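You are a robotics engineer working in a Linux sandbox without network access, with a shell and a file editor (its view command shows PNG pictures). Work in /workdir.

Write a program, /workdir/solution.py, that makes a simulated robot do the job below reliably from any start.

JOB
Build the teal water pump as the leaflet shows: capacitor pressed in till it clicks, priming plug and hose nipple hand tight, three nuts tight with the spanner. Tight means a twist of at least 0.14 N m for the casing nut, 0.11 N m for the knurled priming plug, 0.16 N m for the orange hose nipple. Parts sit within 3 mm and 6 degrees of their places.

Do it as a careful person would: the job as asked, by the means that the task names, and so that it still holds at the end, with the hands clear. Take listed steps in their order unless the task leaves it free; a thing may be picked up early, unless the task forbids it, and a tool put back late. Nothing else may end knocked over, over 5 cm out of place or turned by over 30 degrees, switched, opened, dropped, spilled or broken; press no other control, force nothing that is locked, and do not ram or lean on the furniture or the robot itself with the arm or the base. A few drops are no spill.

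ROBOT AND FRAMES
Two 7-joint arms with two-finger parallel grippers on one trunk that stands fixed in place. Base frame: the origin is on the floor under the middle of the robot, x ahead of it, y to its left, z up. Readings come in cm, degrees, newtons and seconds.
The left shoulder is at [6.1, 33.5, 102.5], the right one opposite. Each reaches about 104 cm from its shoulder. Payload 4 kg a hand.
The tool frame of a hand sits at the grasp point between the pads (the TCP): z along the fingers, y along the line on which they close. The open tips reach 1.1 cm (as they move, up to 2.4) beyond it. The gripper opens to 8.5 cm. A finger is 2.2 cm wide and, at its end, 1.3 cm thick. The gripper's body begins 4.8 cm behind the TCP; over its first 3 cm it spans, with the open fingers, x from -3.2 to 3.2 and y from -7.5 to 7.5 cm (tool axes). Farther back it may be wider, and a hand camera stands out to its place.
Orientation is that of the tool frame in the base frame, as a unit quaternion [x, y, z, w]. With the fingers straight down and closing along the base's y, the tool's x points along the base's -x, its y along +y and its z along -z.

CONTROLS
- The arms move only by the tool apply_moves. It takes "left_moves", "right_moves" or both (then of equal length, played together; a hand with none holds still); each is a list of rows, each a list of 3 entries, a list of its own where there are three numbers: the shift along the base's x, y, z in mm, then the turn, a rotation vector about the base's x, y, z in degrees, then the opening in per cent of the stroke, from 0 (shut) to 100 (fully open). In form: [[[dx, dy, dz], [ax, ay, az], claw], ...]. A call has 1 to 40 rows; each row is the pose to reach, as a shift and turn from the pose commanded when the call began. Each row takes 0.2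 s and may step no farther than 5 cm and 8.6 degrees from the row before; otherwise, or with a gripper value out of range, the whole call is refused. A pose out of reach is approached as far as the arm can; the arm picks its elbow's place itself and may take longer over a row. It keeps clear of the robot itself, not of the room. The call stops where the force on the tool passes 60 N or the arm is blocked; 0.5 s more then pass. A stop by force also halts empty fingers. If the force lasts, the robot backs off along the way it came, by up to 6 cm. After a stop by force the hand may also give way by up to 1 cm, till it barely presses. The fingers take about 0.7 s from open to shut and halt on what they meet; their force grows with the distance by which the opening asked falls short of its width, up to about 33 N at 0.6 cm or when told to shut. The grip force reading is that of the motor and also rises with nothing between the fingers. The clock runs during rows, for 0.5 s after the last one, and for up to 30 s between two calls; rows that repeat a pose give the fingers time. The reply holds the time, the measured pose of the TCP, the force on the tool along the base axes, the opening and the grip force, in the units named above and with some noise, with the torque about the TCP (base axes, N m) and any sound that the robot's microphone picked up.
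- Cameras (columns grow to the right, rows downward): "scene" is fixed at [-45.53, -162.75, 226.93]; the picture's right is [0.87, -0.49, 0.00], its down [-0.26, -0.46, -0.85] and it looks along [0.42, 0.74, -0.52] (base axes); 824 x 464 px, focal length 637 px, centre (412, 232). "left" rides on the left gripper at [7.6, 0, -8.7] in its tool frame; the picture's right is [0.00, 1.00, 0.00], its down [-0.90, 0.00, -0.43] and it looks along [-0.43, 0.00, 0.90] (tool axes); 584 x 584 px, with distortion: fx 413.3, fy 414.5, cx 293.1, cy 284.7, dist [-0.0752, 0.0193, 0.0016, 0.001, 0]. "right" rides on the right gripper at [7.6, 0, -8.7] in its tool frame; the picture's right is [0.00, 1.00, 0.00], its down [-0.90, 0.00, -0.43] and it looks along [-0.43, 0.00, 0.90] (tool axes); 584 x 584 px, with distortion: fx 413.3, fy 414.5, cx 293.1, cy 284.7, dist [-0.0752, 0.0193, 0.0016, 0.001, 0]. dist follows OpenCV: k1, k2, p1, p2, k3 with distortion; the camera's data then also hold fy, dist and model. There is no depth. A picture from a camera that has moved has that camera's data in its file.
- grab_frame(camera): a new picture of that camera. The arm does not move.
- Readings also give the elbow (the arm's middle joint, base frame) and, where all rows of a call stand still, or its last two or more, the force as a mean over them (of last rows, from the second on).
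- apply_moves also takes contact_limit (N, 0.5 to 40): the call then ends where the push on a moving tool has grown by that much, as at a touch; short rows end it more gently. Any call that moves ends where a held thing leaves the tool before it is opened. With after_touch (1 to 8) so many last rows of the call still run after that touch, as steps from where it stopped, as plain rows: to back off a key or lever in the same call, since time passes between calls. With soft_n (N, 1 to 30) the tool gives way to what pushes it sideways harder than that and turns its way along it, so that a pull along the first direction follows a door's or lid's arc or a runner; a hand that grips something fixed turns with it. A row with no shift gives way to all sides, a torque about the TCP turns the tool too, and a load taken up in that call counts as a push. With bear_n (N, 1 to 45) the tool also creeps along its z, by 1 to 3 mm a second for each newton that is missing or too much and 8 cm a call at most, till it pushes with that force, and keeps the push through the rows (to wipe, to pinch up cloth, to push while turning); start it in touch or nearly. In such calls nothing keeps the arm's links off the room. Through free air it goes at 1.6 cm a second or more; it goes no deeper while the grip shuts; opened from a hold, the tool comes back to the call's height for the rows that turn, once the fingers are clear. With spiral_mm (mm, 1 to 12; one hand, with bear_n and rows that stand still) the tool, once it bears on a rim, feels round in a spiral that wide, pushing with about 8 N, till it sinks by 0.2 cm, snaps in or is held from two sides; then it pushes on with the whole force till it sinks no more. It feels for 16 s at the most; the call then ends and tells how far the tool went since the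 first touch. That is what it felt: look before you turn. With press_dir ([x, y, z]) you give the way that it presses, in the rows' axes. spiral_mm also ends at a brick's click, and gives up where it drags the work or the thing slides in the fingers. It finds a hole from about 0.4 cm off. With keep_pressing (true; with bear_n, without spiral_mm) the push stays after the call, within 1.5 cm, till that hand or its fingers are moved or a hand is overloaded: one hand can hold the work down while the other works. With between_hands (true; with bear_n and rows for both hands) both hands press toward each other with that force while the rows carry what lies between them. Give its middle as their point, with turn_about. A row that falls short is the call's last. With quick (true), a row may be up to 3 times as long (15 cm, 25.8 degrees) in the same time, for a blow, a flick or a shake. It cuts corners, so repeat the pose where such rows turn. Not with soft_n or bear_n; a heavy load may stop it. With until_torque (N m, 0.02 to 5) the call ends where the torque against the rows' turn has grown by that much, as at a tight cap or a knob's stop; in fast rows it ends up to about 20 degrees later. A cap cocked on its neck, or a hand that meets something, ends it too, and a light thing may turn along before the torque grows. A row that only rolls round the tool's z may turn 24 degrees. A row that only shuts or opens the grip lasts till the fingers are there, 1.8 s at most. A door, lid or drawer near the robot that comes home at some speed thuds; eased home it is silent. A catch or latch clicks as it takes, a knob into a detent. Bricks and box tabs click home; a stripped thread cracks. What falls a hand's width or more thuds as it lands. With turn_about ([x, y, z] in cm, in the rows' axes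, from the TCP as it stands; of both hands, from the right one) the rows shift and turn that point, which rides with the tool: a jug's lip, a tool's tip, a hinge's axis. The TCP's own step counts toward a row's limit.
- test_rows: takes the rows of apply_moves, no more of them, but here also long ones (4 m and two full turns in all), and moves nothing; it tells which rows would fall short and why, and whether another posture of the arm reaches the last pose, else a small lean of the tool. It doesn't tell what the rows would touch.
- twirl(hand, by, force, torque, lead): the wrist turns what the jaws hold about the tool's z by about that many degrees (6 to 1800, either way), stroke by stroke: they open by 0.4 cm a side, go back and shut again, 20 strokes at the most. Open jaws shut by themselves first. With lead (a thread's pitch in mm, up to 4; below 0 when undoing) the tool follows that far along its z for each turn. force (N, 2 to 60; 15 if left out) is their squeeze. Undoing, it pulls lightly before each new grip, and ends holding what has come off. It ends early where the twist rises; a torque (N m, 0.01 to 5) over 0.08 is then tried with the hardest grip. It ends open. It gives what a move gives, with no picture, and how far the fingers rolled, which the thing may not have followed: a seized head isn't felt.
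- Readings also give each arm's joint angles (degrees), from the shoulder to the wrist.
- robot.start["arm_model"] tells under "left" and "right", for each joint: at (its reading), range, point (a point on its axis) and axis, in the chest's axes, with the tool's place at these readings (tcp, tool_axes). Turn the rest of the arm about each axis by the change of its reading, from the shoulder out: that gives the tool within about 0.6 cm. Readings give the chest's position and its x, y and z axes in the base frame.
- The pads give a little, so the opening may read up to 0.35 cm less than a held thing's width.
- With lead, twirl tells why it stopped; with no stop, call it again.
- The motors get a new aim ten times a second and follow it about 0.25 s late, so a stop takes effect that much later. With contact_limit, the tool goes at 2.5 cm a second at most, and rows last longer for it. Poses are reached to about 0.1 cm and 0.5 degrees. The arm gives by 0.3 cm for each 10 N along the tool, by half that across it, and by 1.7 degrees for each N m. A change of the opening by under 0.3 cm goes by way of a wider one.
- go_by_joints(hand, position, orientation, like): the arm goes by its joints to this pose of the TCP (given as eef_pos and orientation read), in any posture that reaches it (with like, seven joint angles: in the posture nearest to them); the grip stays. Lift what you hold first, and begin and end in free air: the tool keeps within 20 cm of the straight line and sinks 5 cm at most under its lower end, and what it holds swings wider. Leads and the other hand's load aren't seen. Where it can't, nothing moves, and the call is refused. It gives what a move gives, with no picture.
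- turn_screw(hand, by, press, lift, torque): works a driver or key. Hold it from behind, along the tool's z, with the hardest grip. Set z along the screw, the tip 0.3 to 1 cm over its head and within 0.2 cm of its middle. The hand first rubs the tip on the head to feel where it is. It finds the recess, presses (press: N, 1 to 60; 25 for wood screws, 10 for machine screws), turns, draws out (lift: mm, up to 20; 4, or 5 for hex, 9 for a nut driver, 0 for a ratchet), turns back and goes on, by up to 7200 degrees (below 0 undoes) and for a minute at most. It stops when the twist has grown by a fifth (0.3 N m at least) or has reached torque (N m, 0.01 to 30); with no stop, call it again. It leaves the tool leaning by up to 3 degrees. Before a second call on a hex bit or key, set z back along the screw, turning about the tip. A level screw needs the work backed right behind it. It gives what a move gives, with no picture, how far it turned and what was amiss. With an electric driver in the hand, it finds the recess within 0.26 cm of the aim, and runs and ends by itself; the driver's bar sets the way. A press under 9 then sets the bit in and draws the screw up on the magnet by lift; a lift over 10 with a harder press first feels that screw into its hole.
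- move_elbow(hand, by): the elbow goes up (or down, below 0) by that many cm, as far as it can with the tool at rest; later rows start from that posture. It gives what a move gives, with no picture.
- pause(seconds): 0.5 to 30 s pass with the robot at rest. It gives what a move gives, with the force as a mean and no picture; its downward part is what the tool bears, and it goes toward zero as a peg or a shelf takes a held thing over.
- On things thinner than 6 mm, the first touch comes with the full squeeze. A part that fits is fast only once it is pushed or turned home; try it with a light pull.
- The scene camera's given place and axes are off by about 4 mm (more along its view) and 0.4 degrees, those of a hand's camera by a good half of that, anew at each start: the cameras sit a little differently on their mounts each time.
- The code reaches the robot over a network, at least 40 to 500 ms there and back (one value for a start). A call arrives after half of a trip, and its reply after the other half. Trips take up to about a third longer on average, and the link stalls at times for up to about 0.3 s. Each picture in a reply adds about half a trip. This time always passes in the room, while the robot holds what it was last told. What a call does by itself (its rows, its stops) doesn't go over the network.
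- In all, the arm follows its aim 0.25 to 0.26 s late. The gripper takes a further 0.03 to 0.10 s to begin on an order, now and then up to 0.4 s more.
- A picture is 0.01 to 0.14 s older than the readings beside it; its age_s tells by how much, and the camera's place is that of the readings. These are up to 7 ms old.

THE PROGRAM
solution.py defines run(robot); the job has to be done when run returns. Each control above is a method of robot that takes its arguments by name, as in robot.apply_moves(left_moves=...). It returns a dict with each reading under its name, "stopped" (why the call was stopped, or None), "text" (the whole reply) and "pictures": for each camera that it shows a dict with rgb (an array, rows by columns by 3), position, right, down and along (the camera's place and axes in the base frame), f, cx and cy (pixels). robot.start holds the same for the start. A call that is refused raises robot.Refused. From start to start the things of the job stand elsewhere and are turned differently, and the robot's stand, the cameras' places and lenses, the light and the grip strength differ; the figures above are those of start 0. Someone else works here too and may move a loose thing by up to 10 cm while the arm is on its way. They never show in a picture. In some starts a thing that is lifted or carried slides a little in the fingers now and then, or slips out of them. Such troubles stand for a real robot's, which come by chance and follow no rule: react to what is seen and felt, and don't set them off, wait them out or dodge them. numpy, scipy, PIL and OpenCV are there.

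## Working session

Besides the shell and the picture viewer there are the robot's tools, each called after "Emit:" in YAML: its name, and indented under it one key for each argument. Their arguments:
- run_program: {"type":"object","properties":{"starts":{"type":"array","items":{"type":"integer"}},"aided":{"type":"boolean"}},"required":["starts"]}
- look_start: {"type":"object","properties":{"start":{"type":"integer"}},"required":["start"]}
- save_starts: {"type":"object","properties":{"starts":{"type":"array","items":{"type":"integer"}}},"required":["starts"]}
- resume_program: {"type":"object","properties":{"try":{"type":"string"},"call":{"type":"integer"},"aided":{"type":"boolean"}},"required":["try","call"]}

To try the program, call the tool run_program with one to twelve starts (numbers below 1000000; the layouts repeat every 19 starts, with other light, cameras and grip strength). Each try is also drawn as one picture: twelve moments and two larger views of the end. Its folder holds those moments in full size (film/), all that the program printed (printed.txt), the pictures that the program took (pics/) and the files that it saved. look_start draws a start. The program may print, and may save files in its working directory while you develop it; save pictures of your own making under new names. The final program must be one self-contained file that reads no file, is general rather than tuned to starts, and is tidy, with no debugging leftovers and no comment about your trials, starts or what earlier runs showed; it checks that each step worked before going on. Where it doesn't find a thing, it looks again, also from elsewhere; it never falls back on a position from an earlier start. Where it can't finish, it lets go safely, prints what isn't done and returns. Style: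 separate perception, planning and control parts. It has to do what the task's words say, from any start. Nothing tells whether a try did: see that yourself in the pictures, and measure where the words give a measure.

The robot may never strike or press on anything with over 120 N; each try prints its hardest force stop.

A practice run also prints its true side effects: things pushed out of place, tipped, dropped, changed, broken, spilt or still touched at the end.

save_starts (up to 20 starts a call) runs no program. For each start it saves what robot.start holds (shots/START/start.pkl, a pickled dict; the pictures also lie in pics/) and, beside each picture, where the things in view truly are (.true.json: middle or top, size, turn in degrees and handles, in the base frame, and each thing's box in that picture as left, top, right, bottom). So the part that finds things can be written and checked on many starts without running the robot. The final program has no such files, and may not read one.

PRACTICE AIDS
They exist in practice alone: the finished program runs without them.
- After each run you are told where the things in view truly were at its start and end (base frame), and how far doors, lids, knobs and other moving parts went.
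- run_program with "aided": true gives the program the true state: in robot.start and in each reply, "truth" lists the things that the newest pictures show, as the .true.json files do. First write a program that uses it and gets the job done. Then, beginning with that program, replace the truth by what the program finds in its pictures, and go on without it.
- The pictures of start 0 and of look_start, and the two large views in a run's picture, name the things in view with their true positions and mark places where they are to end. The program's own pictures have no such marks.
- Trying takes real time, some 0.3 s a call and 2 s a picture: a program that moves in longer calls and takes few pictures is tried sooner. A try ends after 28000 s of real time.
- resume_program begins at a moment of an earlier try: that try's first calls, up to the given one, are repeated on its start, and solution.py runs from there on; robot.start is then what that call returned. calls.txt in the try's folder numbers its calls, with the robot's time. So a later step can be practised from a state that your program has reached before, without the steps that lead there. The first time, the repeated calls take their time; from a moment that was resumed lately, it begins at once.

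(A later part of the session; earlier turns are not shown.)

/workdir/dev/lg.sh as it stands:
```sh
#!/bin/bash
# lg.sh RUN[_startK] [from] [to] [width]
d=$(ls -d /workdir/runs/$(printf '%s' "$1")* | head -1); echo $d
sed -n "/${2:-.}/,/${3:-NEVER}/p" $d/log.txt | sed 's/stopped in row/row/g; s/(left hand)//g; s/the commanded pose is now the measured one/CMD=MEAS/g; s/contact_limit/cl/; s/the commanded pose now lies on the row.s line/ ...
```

```bash
cd /workdir; dev/lg.sh 025_start1 "STEP 10 " "STEP 12" 330 | grep -v "^#[0-9]* apply \[\(5\|8\|9\|32\)\].*\(quick\|until\)" | grep -v "apply \[[24]\]" | cut -c1-250
```

```text
/workdir/runs/025_start1
STEP 10 running down nut 2 call 477 t1129.5 real 1270 cpu 101
    fetch choose_grasp (np.float64(-3.575919398859895), 0.0)
#478 apply [1] [0.2,-0.5,27.6] r0.0 c22  t1130.8 -> [73.37,30.25,96.83] y-75.6 l0.1 F[0.3,-0.5,0.1] T[-0.04,0.0,-0.03] w1.97 g0.0 e26 
#479 go_by   t1137.0 -> [62.89,10.51,96.89] y-3.7 l0.2 F[-0.5,-0.1,-0.1] T[-0.02,-0.01,-0.01] w1.97 g0.0 e21 
#480 apply [6] [0.0,0.0,-150.8] r0.0 c22  t1139.2 -> [62.89,10.58,81.75] y-3.7 l0.2 F[-0.4,0.5,-0.3] T[-0.01,0.02,0.0] w1.97 g0.0 e19 
#483 picture 84 T rotor [70.7,35.9,83.7] y-142.0 t0; impeller [70.7,35.9,89.5] y-139.0 t0; casing [70.5,34.7,89.7] y-153.0 t1; capacitor [67.3,42.7,81.3] y-126.0 t0; lead [62.4,-13.2,74.2] yNone tNone
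    spot detect nut (62.20,10.58,75.21) y-2.7 l0.0 s0.78 | (61.58,9.67,75.21) y-26.8 l0.0 s0.11
#484 apply [6] [-0.3,0.1,-27.0] r0.8 c27 {'cl': 6} t1145.2 -> [62.82,10.56,79.08] y-2.7 l0.3 F[0.3,-0.4,-0.9] T[-0.02,-0.03,0.05] w2.34 g0.1 e18 
#485 apply [6] [0.0,0.0,-13.5] r0.0 c27 {'cl': 5} t1147.5 -> [62.84,10.55,77.66] y-2.7 l0.2 F[0.0,0.6,0.4] T[0.02,-0.01,-0.02] w2.34 g0.1 e18 
#488 apply [3] [0.0,0.0,30.0] r0.0 c0  t1152.7 -> [62.82,10.61,80.81] y-2.7 l0.3 F[0.6,0.0,0.5] T[0.0,0.01,0.02] w1.28 g35.0 e19 
#490 picture 85 T nut [62.1,10.6,78.5] y-93.0 t0
    check_hold in_hand nut (62.13,10.62,78.33) y-2.2 l0.6 change p[-0.04  0.02  0.05] r[-0.3 -0.5  0.5] s0.58
#491 apply [6] [-0.2,0.3,161.3] r0.3 c0  t1157.5 -> [62.75,10.64,96.93] y-2.7 l0.3 F[0.7,0.4,-0.2] T[0.0,0.0,-0.03] w1.28 g34.9 e20 
#492 go_by   t1162.1 -> [73.79,39.39,97.19] y87.4 l15.0 F[0.8,-0.6,-0.2] T[-0.01,-0.01,0.01] w1.28 g35.0 e29 
#494 picture 86 T nut [73.2,30.9,87.9] y134.0 t0; nut [73.8,39.2,94.8] y-2.0 t15
    sight_pump refine (70.79,35.84,74.01) y-63.3 l0.0 d[-0.07 -0.13  0.  ] dy-0.9 s0.36
#495 apply [3] [0.9,18.2,-15.0] r15.0 c0  t1166.2 -> [73.82,41.13,95.79] y87.6 l0.2 F[0.9,-0.7,0.4] T[0.08,0.02,0.01] w1.28 g34.8 e36 
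#496 apply [1] [0.0,0.0,-24.0] r0.0 c0  t1167.5 -> [73.84,41.2,93.26] y87.7 l0.2 F[-0.5,0.1,-2.0] T[0.01,-0.02,-0.01] w1.28 g35.7 e35 
#498 picture 87 T gasket [70.7,36.0,86.5] y-150.0 t0; nut [73.8,40.4,91.0] y-2.0 t0
    check_hold in_hand nut (73.85,40.49,90.89) y89.1 l0.2 change p[-0.02 -0.03  0.02] r[0.2 0.2 0.8] s0.63
    sight_stud refine (73.82,40.55,88.89) y0.0 l0.0 d[-0.05  0.03  0.  ] dy0.0 s0.51
#499 apply [5] [-0.8,0.4,-18.2] r0.0 c0  t1172.1 -> [73.78,41.25,91.48] y87.7 l0.2 F[0.0,0.1,-0.7] T[-0.01,0.0,0.01] w1.28 g34.9 e35 
#501 apply [22] [-0.0,-0.0,-11.0] r0.0 c0 {'cl': 3} t1176.9 -> [73.82,41.31,91.16] y87.7 l0.1 F[0.5,0.8,0.8] T[0.01,-0.01,-0.01] w1.28 g35.0 e35 row 10 : the force on the tool changed by as much as was asked; CMD=LINE,as far along as the tool got
    foot_height 14.73
PRINT running down nut 2: it doesn't go over the stud
#502 apply [3] [0.0,0.0,40.0] r0.0 c0  t1178.6 -> [73.83,41.24,95.14] y87.7 l0.2 F[0.2,0.0,-0.1] T[0.03,0.02,0.0] w1.28 g35.3 e36 
#503 apply [1] [-6.0,-1.1,17.3] r0.2 c0  t1179.9 -> [73.17,41.16,96.89] y87.7 l0.2 F[0.2,-0.3,0.1] T[-0.02,0.0,-0.02] w1.28 g34.9 e36 
#504 go_by   t1181.7 -> [73.75,39.25,97.21] y86.5 l15.2 F[1.6,0.1,-0.6] T[0.0,0.04,-0.01] w1.28 g34.4 e29 
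#506 picture 88 T shield [71.2,35.1,86.1] y-154.0 t0; casing [70.5,34.6,89.7] y-153.0 t1; nut [73.2,30.9,87.9] y138.0 t0; nut [73.7,39.1,94.8] y-4.0 t15
    sight_pump refine (70.79,35.85,74.01) y-63.4 l0.0 d[0.01 0.01 0.  ] dy-0.1 s0.34
#507 apply [3] [1.3,20.0,-15.0] r15.0 c0  t1185.9 -> [73.87,41.3,95.79] y86.7 l0.0 F[-0.5,-0.5,0.0] T[-0.01,-0.01,0.02] w1.28 g35.3 e36 
#508 apply [1] [0.0,0.0,-24.0] r0.0 c0  t1187.3 -> [73.87,41.24,93.28] y86.7 l0.2 F[-0.2,-0.6,-0.7] T[0.0,-0.01,0.02] w1.28 g34.6 e35 
#510 picture 89 T nut [73.8,40.5,91.0] y-3.0 t0
    check_hold in_hand nut (73.87,40.55,90.87) y87.9 l0.3 change p[ 0.01 -0.   -0.01] r[ 0.2  0.1 -0.1] s0.65
    sight_stud refine (73.83,40.54,88.89) y0.0 l0.0 d[-0.05  0.02  0.  ] dy0.0 s0.61
#511 apply [5] [-0.6,0.2,-18.0] r0.0 c0  t1191.9 -> [73.83,41.26,91.49] y86.7 l0.2 F[0.8,-0.3,-0.6] T[-0.01,0.0,-0.02] w1.28 g34.4 e35 
#512 apply [22] [-0.0,-0.0,-11.0] r0.0 c0 {'cl': 3} t1195.4 -> [73.83,41.34,90.93] y86.7 l0.1 F[0.3,1.8,-0.4] T[0.01,0.05,0.08] w1.28 g35.1 e35 row 12 : the force on the tool changed by as much as was asked; CMD=LINE,as far along as the tool got
    foot_height 14.50
    foot_height 14.50
#538 apply [7] [4.8,-2.7,-1.6] r52.9 c11 {'until_torque': 0.06} t1320.2 -> [74.29,40.96,90.31] y32.5 l0.3 F[0.7,-0.4,0.2] T[0.02,-0.02,-0.01] w1.27 g18.0 e32 row 7 : the torque grew by the amount asked; CMD=MEAS
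#542 apply [3] [0.0,0.0,40.0] r0.0 c22  t1326.6 -> [74.28,41.0,94.31] y32.5 l0.2 F[0.4,0.0,-0.2] T[-0.01,0.02,-0.01] w1.93 g0.2 e34 
STEP 11 running down nut 3 call 542 t1326.6 real 1689 cpu 105
    fetch choose_grasp (np.float64(-2.0805517669573987), 0.0)
#543 apply [1] [-10.0,-0.7,25.8] r0.1 c22  t1328.0 -> [73.29,40.89,96.96] y32.4 l0.2 F[0.7,0.2,0.9] T[0.02,0.04,-0.05] w1.93 g0.1 e34 
#544 go_by   t1331.0 -> [62.01,19.51,96.92] y-2.2 l0.3 F[0.6,-0.6,0.6] T[0.01,-0.01,-0.01] w1.93 g0.0 e25 
#545 apply [6] [0.0,0.0,-150.8] r0.0 c22  t1333.3 -> [62.07,19.57,81.79] y-2.1 l0.2 F[0.5,0.7,1.9] T[0.0,0.01,0.02] w1.93 g0.1 e24 
#548 picture 90 T shield [71.1,35.1,86.1] y-153.0 t0; casing [70.6,34.6,89.7] y-153.0 t1
    spot detect nut (62.62,19.55,75.21) y-1.4 l0.0 s0.74
#549 apply [6] [-0.7,-0.3,-27.0] r0.7 c27 {'cl': 6} t1339.3 -> [61.94,19.59,79.07] y-1.6 l0.3 F[0.7,-0.2,0.0] T[-0.01,0.02,-0.02] w2.38 g0.1 e24 
#550 apply [6] [0.0,0.0,-13.5] r0.0 c27 {'cl': 5} t1341.6 -> [61.99,19.56,77.77] y-1.6 l0.3 F[0.4,0.0,0.3] T[0.0,0.01,0.01] w2.38 g0.1 e23 
#553 apply [3] [0.0,0.0,30.0] r0.0 c0  t1346.6 -> [61.95,19.55,80.84] y-1.6 l0.3 F[-0.2,-0.2,0.0] T[0.01,0.03,-0.04] w1.33 g34.7 e24 
#555 picture 91 T nut [62.5,19.5,78.5] y-92.0 t1
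    check_hold in_hand nut (63.10,19.50,78.40) y-3.2 l6.8 change p[ 0.55 -0.03  0.19] r[-0.3 -7.1 -1.8] s0.40
#556 apply [6] [-0.4,-0.2,161.3] r0.3 c0  t1351.4 -> [61.84,19.59,96.94] y-1.5 l0.3 F[-0.5,-0.4,-1.0] T[0.0,-0.02,0.03] w1.33 g34.5 e25 
#557 go_by   t1353.8 -> [62.32,34.79,97.21] y26.7 l15.1 F[0.1,-0.3,0.6] T[-0.01,0.03,0.01] w1.29 g34.3 e28 
#559 picture 92 T nut [63.4,35.3,95.0] y-64.0 t15; nut [73.2,30.9,87.9] y152.0 t0; nut [73.8,40.6,88.0] y-178.0 t0
    sight_pump refine (70.83,35.83,74.01) y-63.2 l0.0 d[ 0.03 -0.02  0.  ] dy0.2 s0.49
#560 apply [3] [18.2,8.5,-15.0] r15.0 c0  t1357.9 -> [64.09,35.61,95.75] y26.8 l0.3 F[-0.3,0.6,-0.2] T[0.0,0.0,0.0] w1.29 g35.5 e31 
#561 apply [1] [0.0,0.0,-24.0] r0.0 c0  t1359.1 -> [64.14,35.61,93.31] y26.8 l0.3 F[0.3,-0.3,0.8] T[-0.02,-0.02,0.0] w1.29 g34.3 e31 
#563 picture 93 T nut [64.7,35.9,90.9] y-63.0 t0
    check_hold in_hand nut (65.14,36.04,91.28) y25.9 l8.4 change p[-0.05 -0.06  0.4 ] r[ 0.5 -1.2  0.7] s0.54
    sight_stud refine (65.15,36.21,88.89) y0.0 l0.0 d[-0.08  0.07  0.  ] dy0.0 s0.71
#564 apply [5] [-0.2,1.6,-21.9] r0.0 c0  t1363.8 -> [64.2,35.72,91.55] y26.7 l0.7 F[-0.7,-0.6,7.9] T[0.01,-0.03,0.0] w1.29 g34.6 e31 
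#570 apply [22] [-0.0,-0.0,-11.0] r0.0 c0 {'cl': 3} t1374.6 -> [64.46,35.94,90.89] y26.5 l0.2 F[1.1,0.4,1.1] T[-0.01,0.01,0.01] w1.29 g34.7 e31 row 4 : the force on the tool changed by as much as was asked; CMD=LINE,as far along as the tool got
    foot_height 14.88
PRINT running down nut 3: it doesn't go over the stud
#571 apply [3] [0.0,0.0,40.0] r0.0 c0  t1376.3 -> [64.46,35.97,94.86] y26.5 l0.2 F[0.1,-0.5,1.2] T[0.0,0.0,0.01] w1.29 g34.8 e31 
#572 apply [1] [3.6,1.7,20.0] r0.3 c0  t1377.5 -> [64.78,36.11,96.81] y26.5 l0.3 F[-1.1,0.4,0.4] T[-0.02,0.01,0.02] w1.29 g34.5 e32 
#573 go_by   t1380.0 -> [62.42,34.83,96.91] y26.8 l15.1 F[-0.2,0.5,-0.2] T[-0.02,0.02,0.0] w1.29 g34.9 e28 
#575 picture 94 T shield [71.1,35.1,86.1] y-154.0 t0; nut [63.5,35.4,95.0] y-63.0 t40; nut [73.2,30.9,87.9] y151.0 t0; nut [73.8,40.6,88.0] y179.0 t0
    sight_pump refine (70.82,35.84,74.01) y-63.4 l0.0 d[-0.    0.01  0.  ] dy-0.2 s0.50
#576 apply [3] [17.8,9.3,-16.0] r15.0 c0  t1384.0 -> [64.17,35.68,95.34] y26.7 l0.2 F[-0.2,0.1,0.2] T[0.0,0.04,-0.02] w1.29 g34.8 e31 
#577 apply [1] [0.0,0.0,-24.0] r0.0 c0  t1385.3 -> [64.13,35.74,92.95] y26.8 l0.1 F[-0.6,0.3,-0.2] T[-0.01,-0.03,0.0] w1.29 g35.0 e31 
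#579 picture 95 T nut [64.7,36.0,90.7] y-63.0 t25
    check_hold in_hand nut (64.86,36.04,90.50) y23.8 l26.0 change p[-0.38  0.02 -0.35] r[ -0.6 -18.1  -1.8] s0.48
    sight_stud refine (65.12,36.21,88.89) y0.0 l0.0 d[-0.12  0.03  0.  ] dy0.0 s0.69
#586 apply [22] [-0.0,-0.0,-11.0] r0.0 c0 {'cl': 3} t1403.0 -> [64.48,35.9,90.91] y26.7 l0.2 F[1.4,0.2,1.0] T[0.06,-0.05,0.01] w1.29 g35.4 e31 row 16 : the force on the tool changed by as much as was asked; CMD=LINE,as far along as the tool got
    foot_height 14.49
    foot_height 14.49
#616 apply [1] [0.6,0.9,-0.2] r2.9 c11 {'until_torque': 0.06} t1530.5 -> [64.43,36.62,90.17] y-31.0 l0.3 F[-0.2,-0.7,0.5] T[0.0,0.04,0.02] w1.29 g18.0 e17 row 1 : the torque grew by the amount asked; CMD=MEAS
#620 apply [3] [0.0,0.0,40.0] r0.0 c22  t1536.7 -> [64.44,36.64,94.2] y-31.0 l0.2 F[-0.2,-0.4,-0.6] T[0.01,0.02,-0.03] w1.93 g0.2 e18 
STEP 12 tightening nut 1 call 620 t1536.7 real 2159 cpu 108
```

```bash
cd /workdir; dev/lg.sh 025_start1 "STEP 12 " "PRINT" 330 | cut -c1-240 | head -150
```

```text
/workdir/runs/025_start1
STEP 12 tightening nut 1 call 620 t1536.7 real 2159 cpu 108
    fetch choose_grasp (np.float64(99.67434476549755), 0.0)
#621 apply [1] [0.1,0.2,27.2] r0.1 c22  t1537.9 -> [64.45,36.75,96.97] y-31.0 l0.0 F[0.1,-0.5,0.9] T[0.0,-0.02,-0.01] w1.93 g0.0 e19 
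#622 go_by   t1548.6 -> [53.07,8.3,96.94] y99.7 l0.2 F[-0.3,0.3,0.5] T[-0.05,0.04,0.0] w1.93 g0.0 e20 
#623 apply [5] [0.0,0.0,-147.3] r0.0 c22  t1550.6 -> [52.99,8.29,82.18] y99.7 l0.3 F[0.0,-1.2,0.5] T[-0.02,0.0,0.0] w1.93 g0.0 e18 
#624 apply [2] [0.0,0.0,0.0] r0.0 c28  t1552.2 -> [53.0,8.29,82.21] y99.7 l0.2 F[-0.5,0.5,-0.8] T[0.02,-0.02,-0.02] w2.45 g0.1 e18 
#626 picture 96 T housing [70.0,37.2,81.4] y-153.0 t0; casing [70.6,34.6,89.7] y-153.0 t0
    spot detect spanner (51.78,15.71,75.31) y-80.9 l0.0 s0.66
#627 apply [6] [-0.6,-0.7,-27.0] r0.5 c28 {'cl': 6} t1556.9 -> [52.96,8.19,79.48] y99.1 l0.3 F[0.9,-0.3,-0.7] T[-0.01,-0.01,0.0] w2.45 g0.1 e17 
#628 apply [8] [0.0,0.0,-20.0] r0.0 c28 {'cl': 5} t1559.5 -> [53.01,8.2,77.46] y99.1 l0.3 F[-0.5,-0.2,-0.4] T[-0.01,0.01,0.0] w2.45 g0.0 e16 
#629 apply [4] [0.0,0.0,0.0] r0.0 c28  t1561.3 -> [53.02,8.2,77.47] y99.1 l0.3 F[0.2,0.8,0.4] T[0.02,0.0,-0.01] w2.45 g0.1 e16 
#630 apply [2] [0.0,0.0,0.0] r0.0 c0  t1563.1 -> [53.02,8.2,77.47] y99.1 l0.3 F[-0.2,0.9,0.2] T[-0.01,-0.01,0.03] w1.36 g35.1 e16 
#631 apply [3] [0.0,0.0,30.0] r0.0 c0  t1564.8 -> [53.0,8.17,80.52] y99.1 l0.2 F[0.1,-0.4,-1.6] T[-0.06,0.01,0.03] w1.36 g34.5 e17 
#633 picture 97 T spanner [53.1,8.3,78.8] y-80.0 t2
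    check_hold in_hand spanner (51.80,15.73,78.42) y-80.0 l0.4 change p[-0.02  0.06  0.09] r[0.1 0.4 0.8] s0.62
    tighten spanner_sweep [ -81.4 -143.4]
#634 apply [6] [-0.1,-0.2,164.3] r0.3 c0  t1569.9 -> [53.06,8.15,96.96] y99.1 l0.3 F[0.7,0.0,-0.8] T[0.04,-0.01,-0.01] w1.36 g34.8 e21 
#635 go_by   t1573.3 -> [71.21,23.55,96.85] y73.7 l0.9 F[0.0,-0.1,-1.1] T[-0.04,0.0,-0.01] w1.36 g34.5 e28 
#636 apply [2] [0.0,0.0,-55.7] r0.0 c0  t1574.7 -> [71.15,23.6,91.3] y73.7 l0.8 F[0.1,0.4,-0.2] T[-0.01,-0.04,0.01] w1.36 g35.0 e27 
#638 picture 98 T nut [73.2,30.9,87.9] y154.0 t0; spanner [71.2,23.5,89.4] y-105.0 t1
    sight_ring refine (73.20,30.74,89.10) y-105.4 l0.2 d[-0.08 -0.18 -0.06] dy0.0 s0.51
    sight_ring refine (73.25,30.86,88.89) y0.0 l0.0 d[-0.08  0.02  0.  ] dy0.0 s0.72
#639 apply [6] [-14.5,6.9,0.0] r12.2 c0  t1579.3 -> [69.76,24.19,91.36] y61.4 l0.7 F[-0.2,-0.3,-0.3] T[0.0,0.0,0.02] w1.36 g35.6 e28 
#641 picture 99 T spanner [69.7,24.0,89.5] y-118.0 t1
    sight_ring refine (73.32,30.74,89.11) y-117.7 l0.1 d[ 0.02  0.03 -0.04] dy0.0 s0.58
    sight_ring refine (73.25,30.86,88.89) y0.0 l0.0 d[-0.08  0.03  0.  ] dy0.0 s0.78
#642 apply [4] [-0.5,1.0,0.0] r0.1 c0  t1583.5 -> [69.61,24.27,91.32] y61.4 l0.7 F[-0.1,-0.3,0.3] T[0.05,0.01,0.0] w1.36 g34.5 e28 
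#644 picture 100 T spanner [69.6,24.1,89.4] y-118.0 t1
    sight_ring refine (73.21,30.81,89.04) y-117.7 l0.1 d[ 0.05 -0.01 -0.02] dy0.0 s0.56
    sight_ring refine (73.27,30.86,88.89) y0.0 l0.0 d[-0.06  0.02  0.  ] dy0.0 s0.87
#645 apply [4] [4.0,-1.4,0.0] r3.1 c0  t1587.7 -> [69.99,24.15,91.3] y64.3 l0.6 F[0.6,-0.7,0.2] T[-0.02,-0.01,0.03] w1.36 g34.9 e28 
#647 picture 101 T spanner [70.0,24.0,89.4] y-115.0 t1
    sight_ring refine (73.28,30.87,89.03) y-114.9 l0.2 d[-0.    0.01  0.01] dy0.0 s0.54
    sight_ring refine (73.27,30.85,88.89) y0.0 l0.0 d[-0.06  0.01  0.  ] dy0.0 s0.85
#648 apply [1] [0.0,0.0,0.0] r0.0 c0  t1591.3 -> [69.99,24.15,91.3] y64.3 l0.6 F[-0.5,-0.8,-0.4] T[0.02,0.01,-0.02] w1.36 g34.7 e28 
    foot_height 15.03
#649 apply [6] [-0.0,-0.0,-9.3] r0.0 c0  t1593.6 -> [70.0,24.16,90.36] y64.2 l0.6 F[0.1,-0.6,0.3] T[0.02,-0.01,0.01] w1.36 g34.8 e28 
#650 pause   t1595.1 -> [70.0,24.16,90.4] y64.2 l0.6 F[-0.2,0.6,-0.3] T[0.01,-0.01,0.05] w1.36 g34.7 e28 
#651 apply [3] [-0.0,-0.0,-2.0] r0.0 c0  t1596.7 -> [70.0,24.17,90.13] y64.3 l0.6 F[0.0,-0.4,-1.1] T[-0.06,0.01,0.01] w1.36 g34.7 e28 
#652 pause   t1598.2 -> [70.0,24.17,90.16] y64.3 l0.6 F[-0.1,-0.3,-1.8] T[0.03,0.0,0.0] w1.36 g35.1 e28 
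#653 apply [3] [-0.0,-0.0,-2.0] r0.0 c0  t1599.8 -> [70.02,24.14,89.98] y64.3 l0.7 F[-2.4,-1.1,-0.5] T[-0.05,0.04,0.07] w1.36 g34.7 e28 
#654 apply [2] [-3.4,1.8,0.0] r3.0 c0  t1601.2 -> [69.7,24.33,89.98] y61.6 l0.7 F[-1.6,-1.6,0.4] T[-0.07,0.06,0.0] w1.36 g35.4 e28 
#655 pause   t1602.8 -> [69.71,24.33,89.94] y61.6 l0.6 F[-0.9,-0.1,0.6] T[0.05,-0.02,0.0] w1.36 g34.8 e28 
    twist -0.055
#656 apply [2] [-3.3,2.0,0.0] r3.0 c0  t1604.2 -> [69.33,24.48,89.93] y58.6 l0.3 F[-2.2,-2.8,-1.3] T[-0.02,0.03,0.12] w1.36 g34.7 e28 
#657 pause   t1605.8 -> [69.4,24.5,90.0] y58.6 l0.5 F[-2.2,-3.6,-0.6] T[0.06,-0.01,0.11] w1.36 g34.5 e28 
    twist 0.110
#658 apply [2] [-3.2,2.1,0.0] r3.0 c0  t1607.3 -> [69.11,24.64,89.97] y56.0 l0.7 F[-1.4,-3.0,-2.8] T[0.0,0.03,0.45] w1.36 g35.3 e28 
#659 pause   t1608.9 -> [69.06,24.67,89.98] y55.7 l0.9 F[-1.6,-4.2,0.4] T[0.19,0.01,0.28] w1.36 g34.6 e28 
    twist 0.358
#660 apply [1] [3.2,-2.1,0.0] r3.0 c0  t1610.1 -> [69.34,24.55,90.01] y58.3 l0.7 F[-1.9,-2.8,-0.7] T[0.01,-0.04,0.05] w1.36 g34.6 e28 
    foot_height 13.72
#661 apply [4] [0.0,0.0,14.6] r0.0 c0  t1611.9 -> [69.36,24.62,91.51] y58.4 l0.5 F[0.2,0.3,-0.2] T[-0.01,0.0,-0.01] w1.36 g35.3 e28 
#662 apply [3] [0.0,0.0,40.0] r0.0 c0  t1613.5 -> [69.38,24.57,95.43] y58.4 l0.5 F[-0.1,-0.1,-1.1] T[-0.01,0.03,0.01] w1.36 g34.5 e28 
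STEP 13 tightening nut 2 call 662 t1613.5 real 2359 cpu 110
    tighten spanner_sweep [168.6  98.6]
#663 apply [1] [0.1,0.2,14.5] r0.1 c0  t1614.9 -> [69.4,24.65,96.82] y58.4 l0.6 F[-0.2,0.2,-1.7] T[-0.01,0.02,-0.01] w1.36 g34.6 e28 
#664 go_by   t1622.2 -> [67.38,44.14,96.92] y-28.4 l0.7 F[-0.3,-0.1,-1.5] T[0.01,0.03,0.01] w1.36 g34.8 e30 
#665 apply [2] [0.0,0.0,-54.5] r0.0 c0  t1623.6 -> [67.37,44.1,91.44] y-28.4 l0.6 F[0.0,-0.1,0.6] T[0.0,0.0,0.01] w1.36 g34.8 e29 
#667 picture 102 T housing [70.0,37.2,81.4] y-154.0 t0; casing [70.5,34.6,89.7] y-153.0 t0; capacitor [67.3,42.7,81.3] y-127.0 t0; nut [65.1,36.3,87.9] y13.0 t0; nut [73.8,40.6,88.0] y-180.0 t0; spanner [67.2,44.1,89.5] y152.0 t1
    sight_ring refine (73.95,40.57,89.08) y152.5 l0.4 d[ 0.04  0.07 -0.06] dy0.0 s0.82
    sight_ring refine (73.83,40.58,88.89) y0.0 l0.0 d[-0.08  0.06  0.  ] dy0.0 s0.92
#668 apply [4] [-2.1,-2.2,0.0] r1.9 c0  t1627.9 -> [67.18,43.86,91.43] y-26.5 l0.9 F[0.0,0.2,-0.8] T[0.01,-0.05,0.0] w1.36 g34.9 e29 
#670 picture 103 T spanner [67.0,43.9,89.5] y154.0 t1
    sight_ring refine (73.87,40.59,89.06) y154.4 l0.3 d[-0.02  0.01 -0.01] dy0.0 s0.79
    sight_ring refine (73.79,40.59,88.89) y0.0 l0.0 d[-0.11  0.07  0.  ] dy0.0 s0.89
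#671 apply [4] [-0.1,1.2,0.0] r1.0 c0  t1632.1 -> [67.15,44.01,91.35] y-27.7 l0.9 F[-0.5,-0.3,-0.7] T[0.02,-0.01,-0.01] w1.36 g35.2 e29 
#673 picture 104 T spanner [67.0,44.0,89.5] y153.0 t1
    sight_ring refine (73.80,40.62,89.02) y153.3 l0.3 d[0.02 0.01 0.01] dy0.0 s0.80
    sight_ring refine (73.80,40.60,88.89) y0.0 l0.0 d[-0.11  0.09  0.  ] dy0.0 s0.92
#674 apply [4] [2.5,4.3,0.0] r3.9 c0  t1636.3 -> [67.33,44.48,91.38] y-31.4 l0.8 F[0.2,0.3,-1.5] T[0.02,-0.02,0.02] w1.36 g34.7 e29 
#676 picture 105 T spanner [67.2,44.5,89.5] y149.0 t1
    sight_ring refine (73.74,40.63,89.05) y149.4 l0.3 d[ 0.01 -0.01 -0.01] dy0.0 s0.79
    sight_ring refine (73.80,40.59,88.89) y0.0 l0.0 d[-0.11  0.07  0.  ] dy0.0 s0.88
#677 apply [4] [0.5,-0.3,0.0] r0.0 c0  t1640.5 -> [67.42,44.44,91.36] y-31.4 l0.8 F[-0.5,-0.1,-0.4] T[0.02,-0.04,0.0] w1.36 g35.2 e29 
#679 picture 106 T spanner [67.3,44.4,89.5] y149.0 t1
    sight_ring refine (73.83,40.57,89.03) y149.4 l0.3 d[-0.01 -0.03 -0.01] dy0.0 s0.83
    sight_ring refine (73.81,40.59,88.89) y0.0 l0.0 d[-0.1   0.07  0.  ] dy0.0 s0.92
#680 apply [4] [-2.1,-3.2,0.0] r3.0 c0  t1644.8 -> [67.25,44.08,91.44] y-28.7 l0.8 F[-0.4,-0.2,-0.8] T[-0.03,-0.04,0.0] w1.36 g34.8 e29 
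#681 apply [1] [0.0,0.0,0.0] r0.0 c0  t1646.0 -> [67.25,44.09,91.43] y-28.7 l0.8 F[0.8,-1.0,-0.7] T[0.03,-0.02,0.0] w1.36 g34.6 e29 
    foot_height 15.09
#682 apply [6] [-0.0,-0.0,-9.9] r0.0 c0  t1648.2 -> [67.21,44.09,90.4] y-28.6 l0.8 F[1.0,-0.1,-0.3] T[0.02,0.0,0.06] w1.36 g35.0 e29 
#683 pause   t1649.7 -> [67.21,44.09,90.42] y-28.7 l0.8 F[0.3,0.4,-0.8] T[-0.02,0.04,-0.01] w1.36 g34.8 e29 
#684 apply [3] [-0.0,-0.0,-2.0] r0.0 c0  t1651.3 -> [67.19,44.11,90.25] y-28.5 l0.9 F[1.5,1.2,-0.2] T[0.01,-0.03,0.11] w1.36 g34.9 e29 
#685 pause   t1652.8 -> [67.18,44.09,90.25] y-28.4 l0.9 F[1.0,2.2,-1.1] T[0.07,0.01,0.19] w1.36 g34.7 e29 
#686 apply [3] [-0.0,-0.0,-2.0] r0.0 c0  t1654.4 -> [67.21,44.1,90.07] y-28.6 l0.8 F[1.1,0.1,-1.1] T[0.02,-0.01,0.07] w1.36 g34.8 e29 
#687 apply [2] [1.9,3.4,0.0] r3.0 c0  t1655.8 -> [67.4,44.41,90.04] y-31.3 l0.5 F[-0.2,1.0,-0.6] T[0.01,0.03,-0.01] w1.36 g34.8 e29 
#688 pause   t1657.4 -> [67.41,44.42,90.06] y-31.3 l0.7 F[-1.0,0.5,-0.9] T[-0.01,-0.01,-0.05] w1.36 g34.2 e29 
    twist -0.044
#689 apply [2] [2.1,3.3,0.0] r3.0 c0  t1658.8 -> [67.65,44.8,90.03] y-34.5 l0.5 F[-0.9,0.8,-0.9] T[-0.03,0.02,-0.04] w1.36 g34.7 e30 
#690 pause   t1660.5 -> [67.65,44.79,90.03] y-34.5 l0.6 F[-2.6,0.4,-0.3] T[-0.05,-0.07,-0.07] w1.36 g34.6 e30 
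    twist 0.015
#691 apply [2] [2.3,3.2,0.0] r3.0 c0  t1661.9 -> [67.83,45.07,90.04] y-37.3 l0.7 F[0.1,0.0,-0.7] T[0.02,0.01,0.02] w1.36 g34.7 e31 
#692 pause   t1663.5 -> [67.83,45.07,90.05] y-37.4 l0.7 F[0.9,-0.8,-1.1] T[-0.01,0.0,0.02] w1.36 g35.1 e31 
    twist 0.027
#693 apply [2] [2.4,3.1,0.0] r3.0 c0  t1664.9 -> [68.08,45.41,90.03] y-40.5 l0.7 F[0.3,-1.3,-1.1] T[0.03,0.0,0.01] w1.36 g34.9 e31 
#694 pause   t1666.5 -> [68.07,45.39,90.03] y-40.4 l0.7 F[0.4,-0.3,-0.5] T[0.0,-0.03,0.05] w1.36 g34.3 e31 
    twist 0.048
#695 apply [2] [2.6,2.9,0.0] r3.0 c0  t1667.9 -> [68.36,45.72,90.0] y-43.7 l0.4 F[0.3,0.0,-1.4] T[0.01,-0.02,0.07] w1.36 g34.7 e31 
#696 pause   t1669.5 -> [68.36,45.71,90.01] y-43.7 l0.5 F[-0.2,0.0,-1.5] T[0.01,-0.02,0.02] w1.36 g34.2 e31 
    twist 0.030
#697 apply [2] [2.7,2.8,0.0] r3.0 c0  t1670.9 -> [68.61,45.98,90.07] y-46.4 l0.4 F[0.5,-0.6,-0.1] T[-0.01,-0.02,0.04] w1.36 g34.5 e32 
#698 pause   t1672.5 -> [68.62,45.98,90.06] y-46.5 l0.5 F[-0.2,0.1,-1.6] T[0.0,-0.04,0.02] w1.36 g34.6 e32 
    twist 0.026
#699 apply [2] [2.9,2.6,0.0] r3.0 c0  t1673.9 -> [68.92,46.23,90.05] y-49.5 l0.7 F[-1.3,-1.1,0.7] T[-0.05,-0.04,-0.1] w1.36 g34.6 e32 
#700 pause   t1675.5 -> [68.93,46.23,90.04] y-49.5 l0.8 F[-0.4,-2.2,-0.8] T[-0.06,0.03,-0.01] w1.36 g34.8 e32 
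    twist 0.120
#701 apply [2] [3.0,2.5,0.0] r3.0 c0  t1676.9 -> [69.2,46.46,90.04] y-52.4 l0.7 F[0.3,-0.4,-0.3] T[-0.06,-0.05,0.01] w1.36 g35.0 e32 
#702 pause   t1678.5 -> [69.19,46.46,90.03] y-52.3 l0.7 F[3.0,-1.2,-1.0] T[0.03,-0.04,0.01] w1.36 g34.7 e32 
    twist -0.111
#703 apply [2] [3.1,2.3,0.0] r3.0 c0  t1680.0 -> [69.54,46.73,90.03] y-55.4 l0.5 F[-0.1,-1.5,0.4] T[-0.1,-0.05,-0.1] w1.36 g34.9 e33 
#704 pause   t1681.6 -> [69.54,46.72,90.03] y-55.4 l0.6 F[-2.0,0.1,-0.9] T[0.0,0.03,-0.04] w1.36 g35.0 e33 
    twist 0.078
#705 apply [2] [3.3,2.2,0.0] r3.0 c0  t1683.0 -> [69.83,46.9,90.01] y-58.2 l0.5 F[2.4,-1.3,-2.3] T[0.11,0.04,0.07] w1.36 g34.6 e33 
#706 pause   t1684.6 -> [69.83,46.9,90.05] y-58.2 l0.6 F[1.1,-0.2,-3.0] T[0.0,0.04,0.04] w1.36 g34.9 e33 
    twist -0.021
#707 apply [2] [3.4,2.0,0.0] r3.0 c0  t1686.0 -> [70.18,47.11,90.05] y-61.5 l0.7 F[1.2,0.0,-1.8] T[-0.01,-0.03,0.02] w1.36 g34.5 e33 
#708 pause   t1687.6 -> [70.18,47.11,90.04] y-61.5 l0.7 F[-0.3,-0.4,-0.9] T[0.02,0.02,0.0] w1.36 g34.4 e33 
    twist 0.034
#709 apply [2] [3.5,1.8,0.0] r3.0 c0  t1689.0 -> [70.54,47.29,90.0] y-64.5 l0.5 F[-0.8,-1.3,0.0] T[-0.06,-0.04,0.0] w1.36 g35.0 e34 
#710 pause   t1690.7 -> [70.54,47.28,90.04] y-64.4 l0.6 F[0.5,-0.4,-2.6] T[0.08,0.08,0.01] w1.36 g35.4 e34 
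    twist -0.010
#711 apply [2] [3.6,1.6,0.0] r3.0 c0  t1692.1 -> [70.9,47.48,90.04] y-67.4 l0.5 F[0.3,-2.6,-0.7] T[-0.04,0.02,-0.03] w1.36 g34.4 e35 
#712 pause   t1693.7 -> [70.89,47.48,90.04] y-67.4 l0.6 F[-0.6,-1.7,-0.7] T[0.0,0.04,-0.07] w1.36 g34.7 e35 
    twist 0.021
#713 apply [2] [3.6,1.4,0.0] r3.0 c0  t1695.0 -> [71.25,47.61,90.05] y-70.5 l0.7 F[-0.5,-0.8,0.5] T[-0.21,-0.03,-0.04] w1.36 g34.8 e35 
#714 pause   t1696.7 -> [71.25,47.61,90.05] y-70.5 l0.7 F[-0.4,-2.5,0.0] T[-0.1,0.0,-0.03] w1.36 g34.8 e35 
    twist 0.062
#715 apply [2] [3.7,1.2,0.0] r3.0 c0  t1698.1 -> [71.63,47.73,90.01] y-73.4 l0.4 F[-0.7,-2.0,-0.1] T[-0.13,-0.05,-0.06] w1.36 g35.1 e36 
#716 pause   t1699.7 -> [71.63,47.73,90.01] y-73.4 l0.5 F[0.1,-1.4,-0.2] T[-0.08,0.02,-0.06] w1.36 g34.7 e35 
    twist -0.037
#717 apply [2] [3.8,1.0,0.0] r3.0 c0  t1701.1 -> [71.99,47.81,90.03] y-76.4 l0.7 F[-1.3,-0.2,-0.4] T[-0.04,0.01,-0.04] w1.36 g35.1 e36 
#718 pause   t1702.7 -> [71.99,47.81,90.02] y-76.4 l0.6 F[-1.4,-0.4,0.1] T[-0.07,0.01,-0.02] w1.36 g34.9 e36 
    twist 0.088
#719 apply [2] [3.8,0.8,0.0] r3.0 c0  t1704.1 -> [72.37,47.89,90.02] y-79.4 l0.7 F[0.2,0.2,1.6] T[-0.12,0.01,0.06] w1.36 g34.3 e36 
#720 pause   t1705.7 -> [72.38,47.9,90.01] y-79.4 l0.7 F[-0.6,0.3,-0.4] T[-0.11,0.0,0.01] w1.36 g35.3 e36 
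    twist 0.050
#721 apply [2] [3.9,0.6,0.0] r3.0 c0  t1707.1 -> [72.75,47.96,89.99] y-82.5 l0.6 F[0.9,-0.1,-0.3] T[-0.06,-0.01,0.11] w1.36 g34.8 e37 
#722 pause   t1708.7 -> [72.75,47.95,90.0] y-82.5 l0.6 F[1.4,0.1,0.1] T[-0.02,-0.03,0.15] w1.36 g35.4 e37 
    twist 0.046
#723 apply [1] [-3.9,-0.6,0.0] r3.0 c0  t1709.9 -> [72.39,47.9,90.05] y-79.7 l0.5 F[0.7,-0.8,-0.1] T[-0.01,-0.03,-0.01] w1.36 g35.0 e36 
    foot_height 13.72
#724 apply [4] [0.0,0.0,14.6] r0.0 c0  t1711.8 -> [72.36,47.91,91.57] y-79.7 l0.5 F[-0.5,-0.2,0.7] T[-0.04,0.02,-0.01] w1.36 g34.8 e37 
#725 apply [8] [-55.6,-49.3,0.0] r60.1 c0  t1714.4 -> [66.81,42.96,91.55] y-19.7 l0.8 F[0.2,-1.4,-0.2] T[-0.02,-0.02,0.01] w1.36 g34.7 e28 
#727 picture 107 T gasket [70.6,36.0,86.5] y-150.0 t0; casing [70.5,34.6,89.7] y-154.0 t0; nut [65.1,36.3,87.9] y37.0 t0; nut [73.8,40.6,87.9] y132.0 t0; spanner [66.7,43.0,89.6] y162.0 t0
    sight_ring refine (73.91,40.54,89.19) y161.5 l0.2 d[0.01 0.01 0.02] dy0.0 s0.75
    sight_ring refine (73.81,40.58,88.89) y0.0 l0.0 d[-0.1   0.06  0.  ] dy0.0 s0.87
#728 apply [4] [-2.6,-5.9,0.0] r4.9 c0  t1718.7 -> [66.56,42.42,91.52] y-14.7 l0.7 F[-0.2,-0.3,-0.9] T[0.05,0.0,-0.04] w1.36 g34.9 e28 
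#730 picture 108 T spanner [66.4,42.4,89.6] y166.0 t0
```

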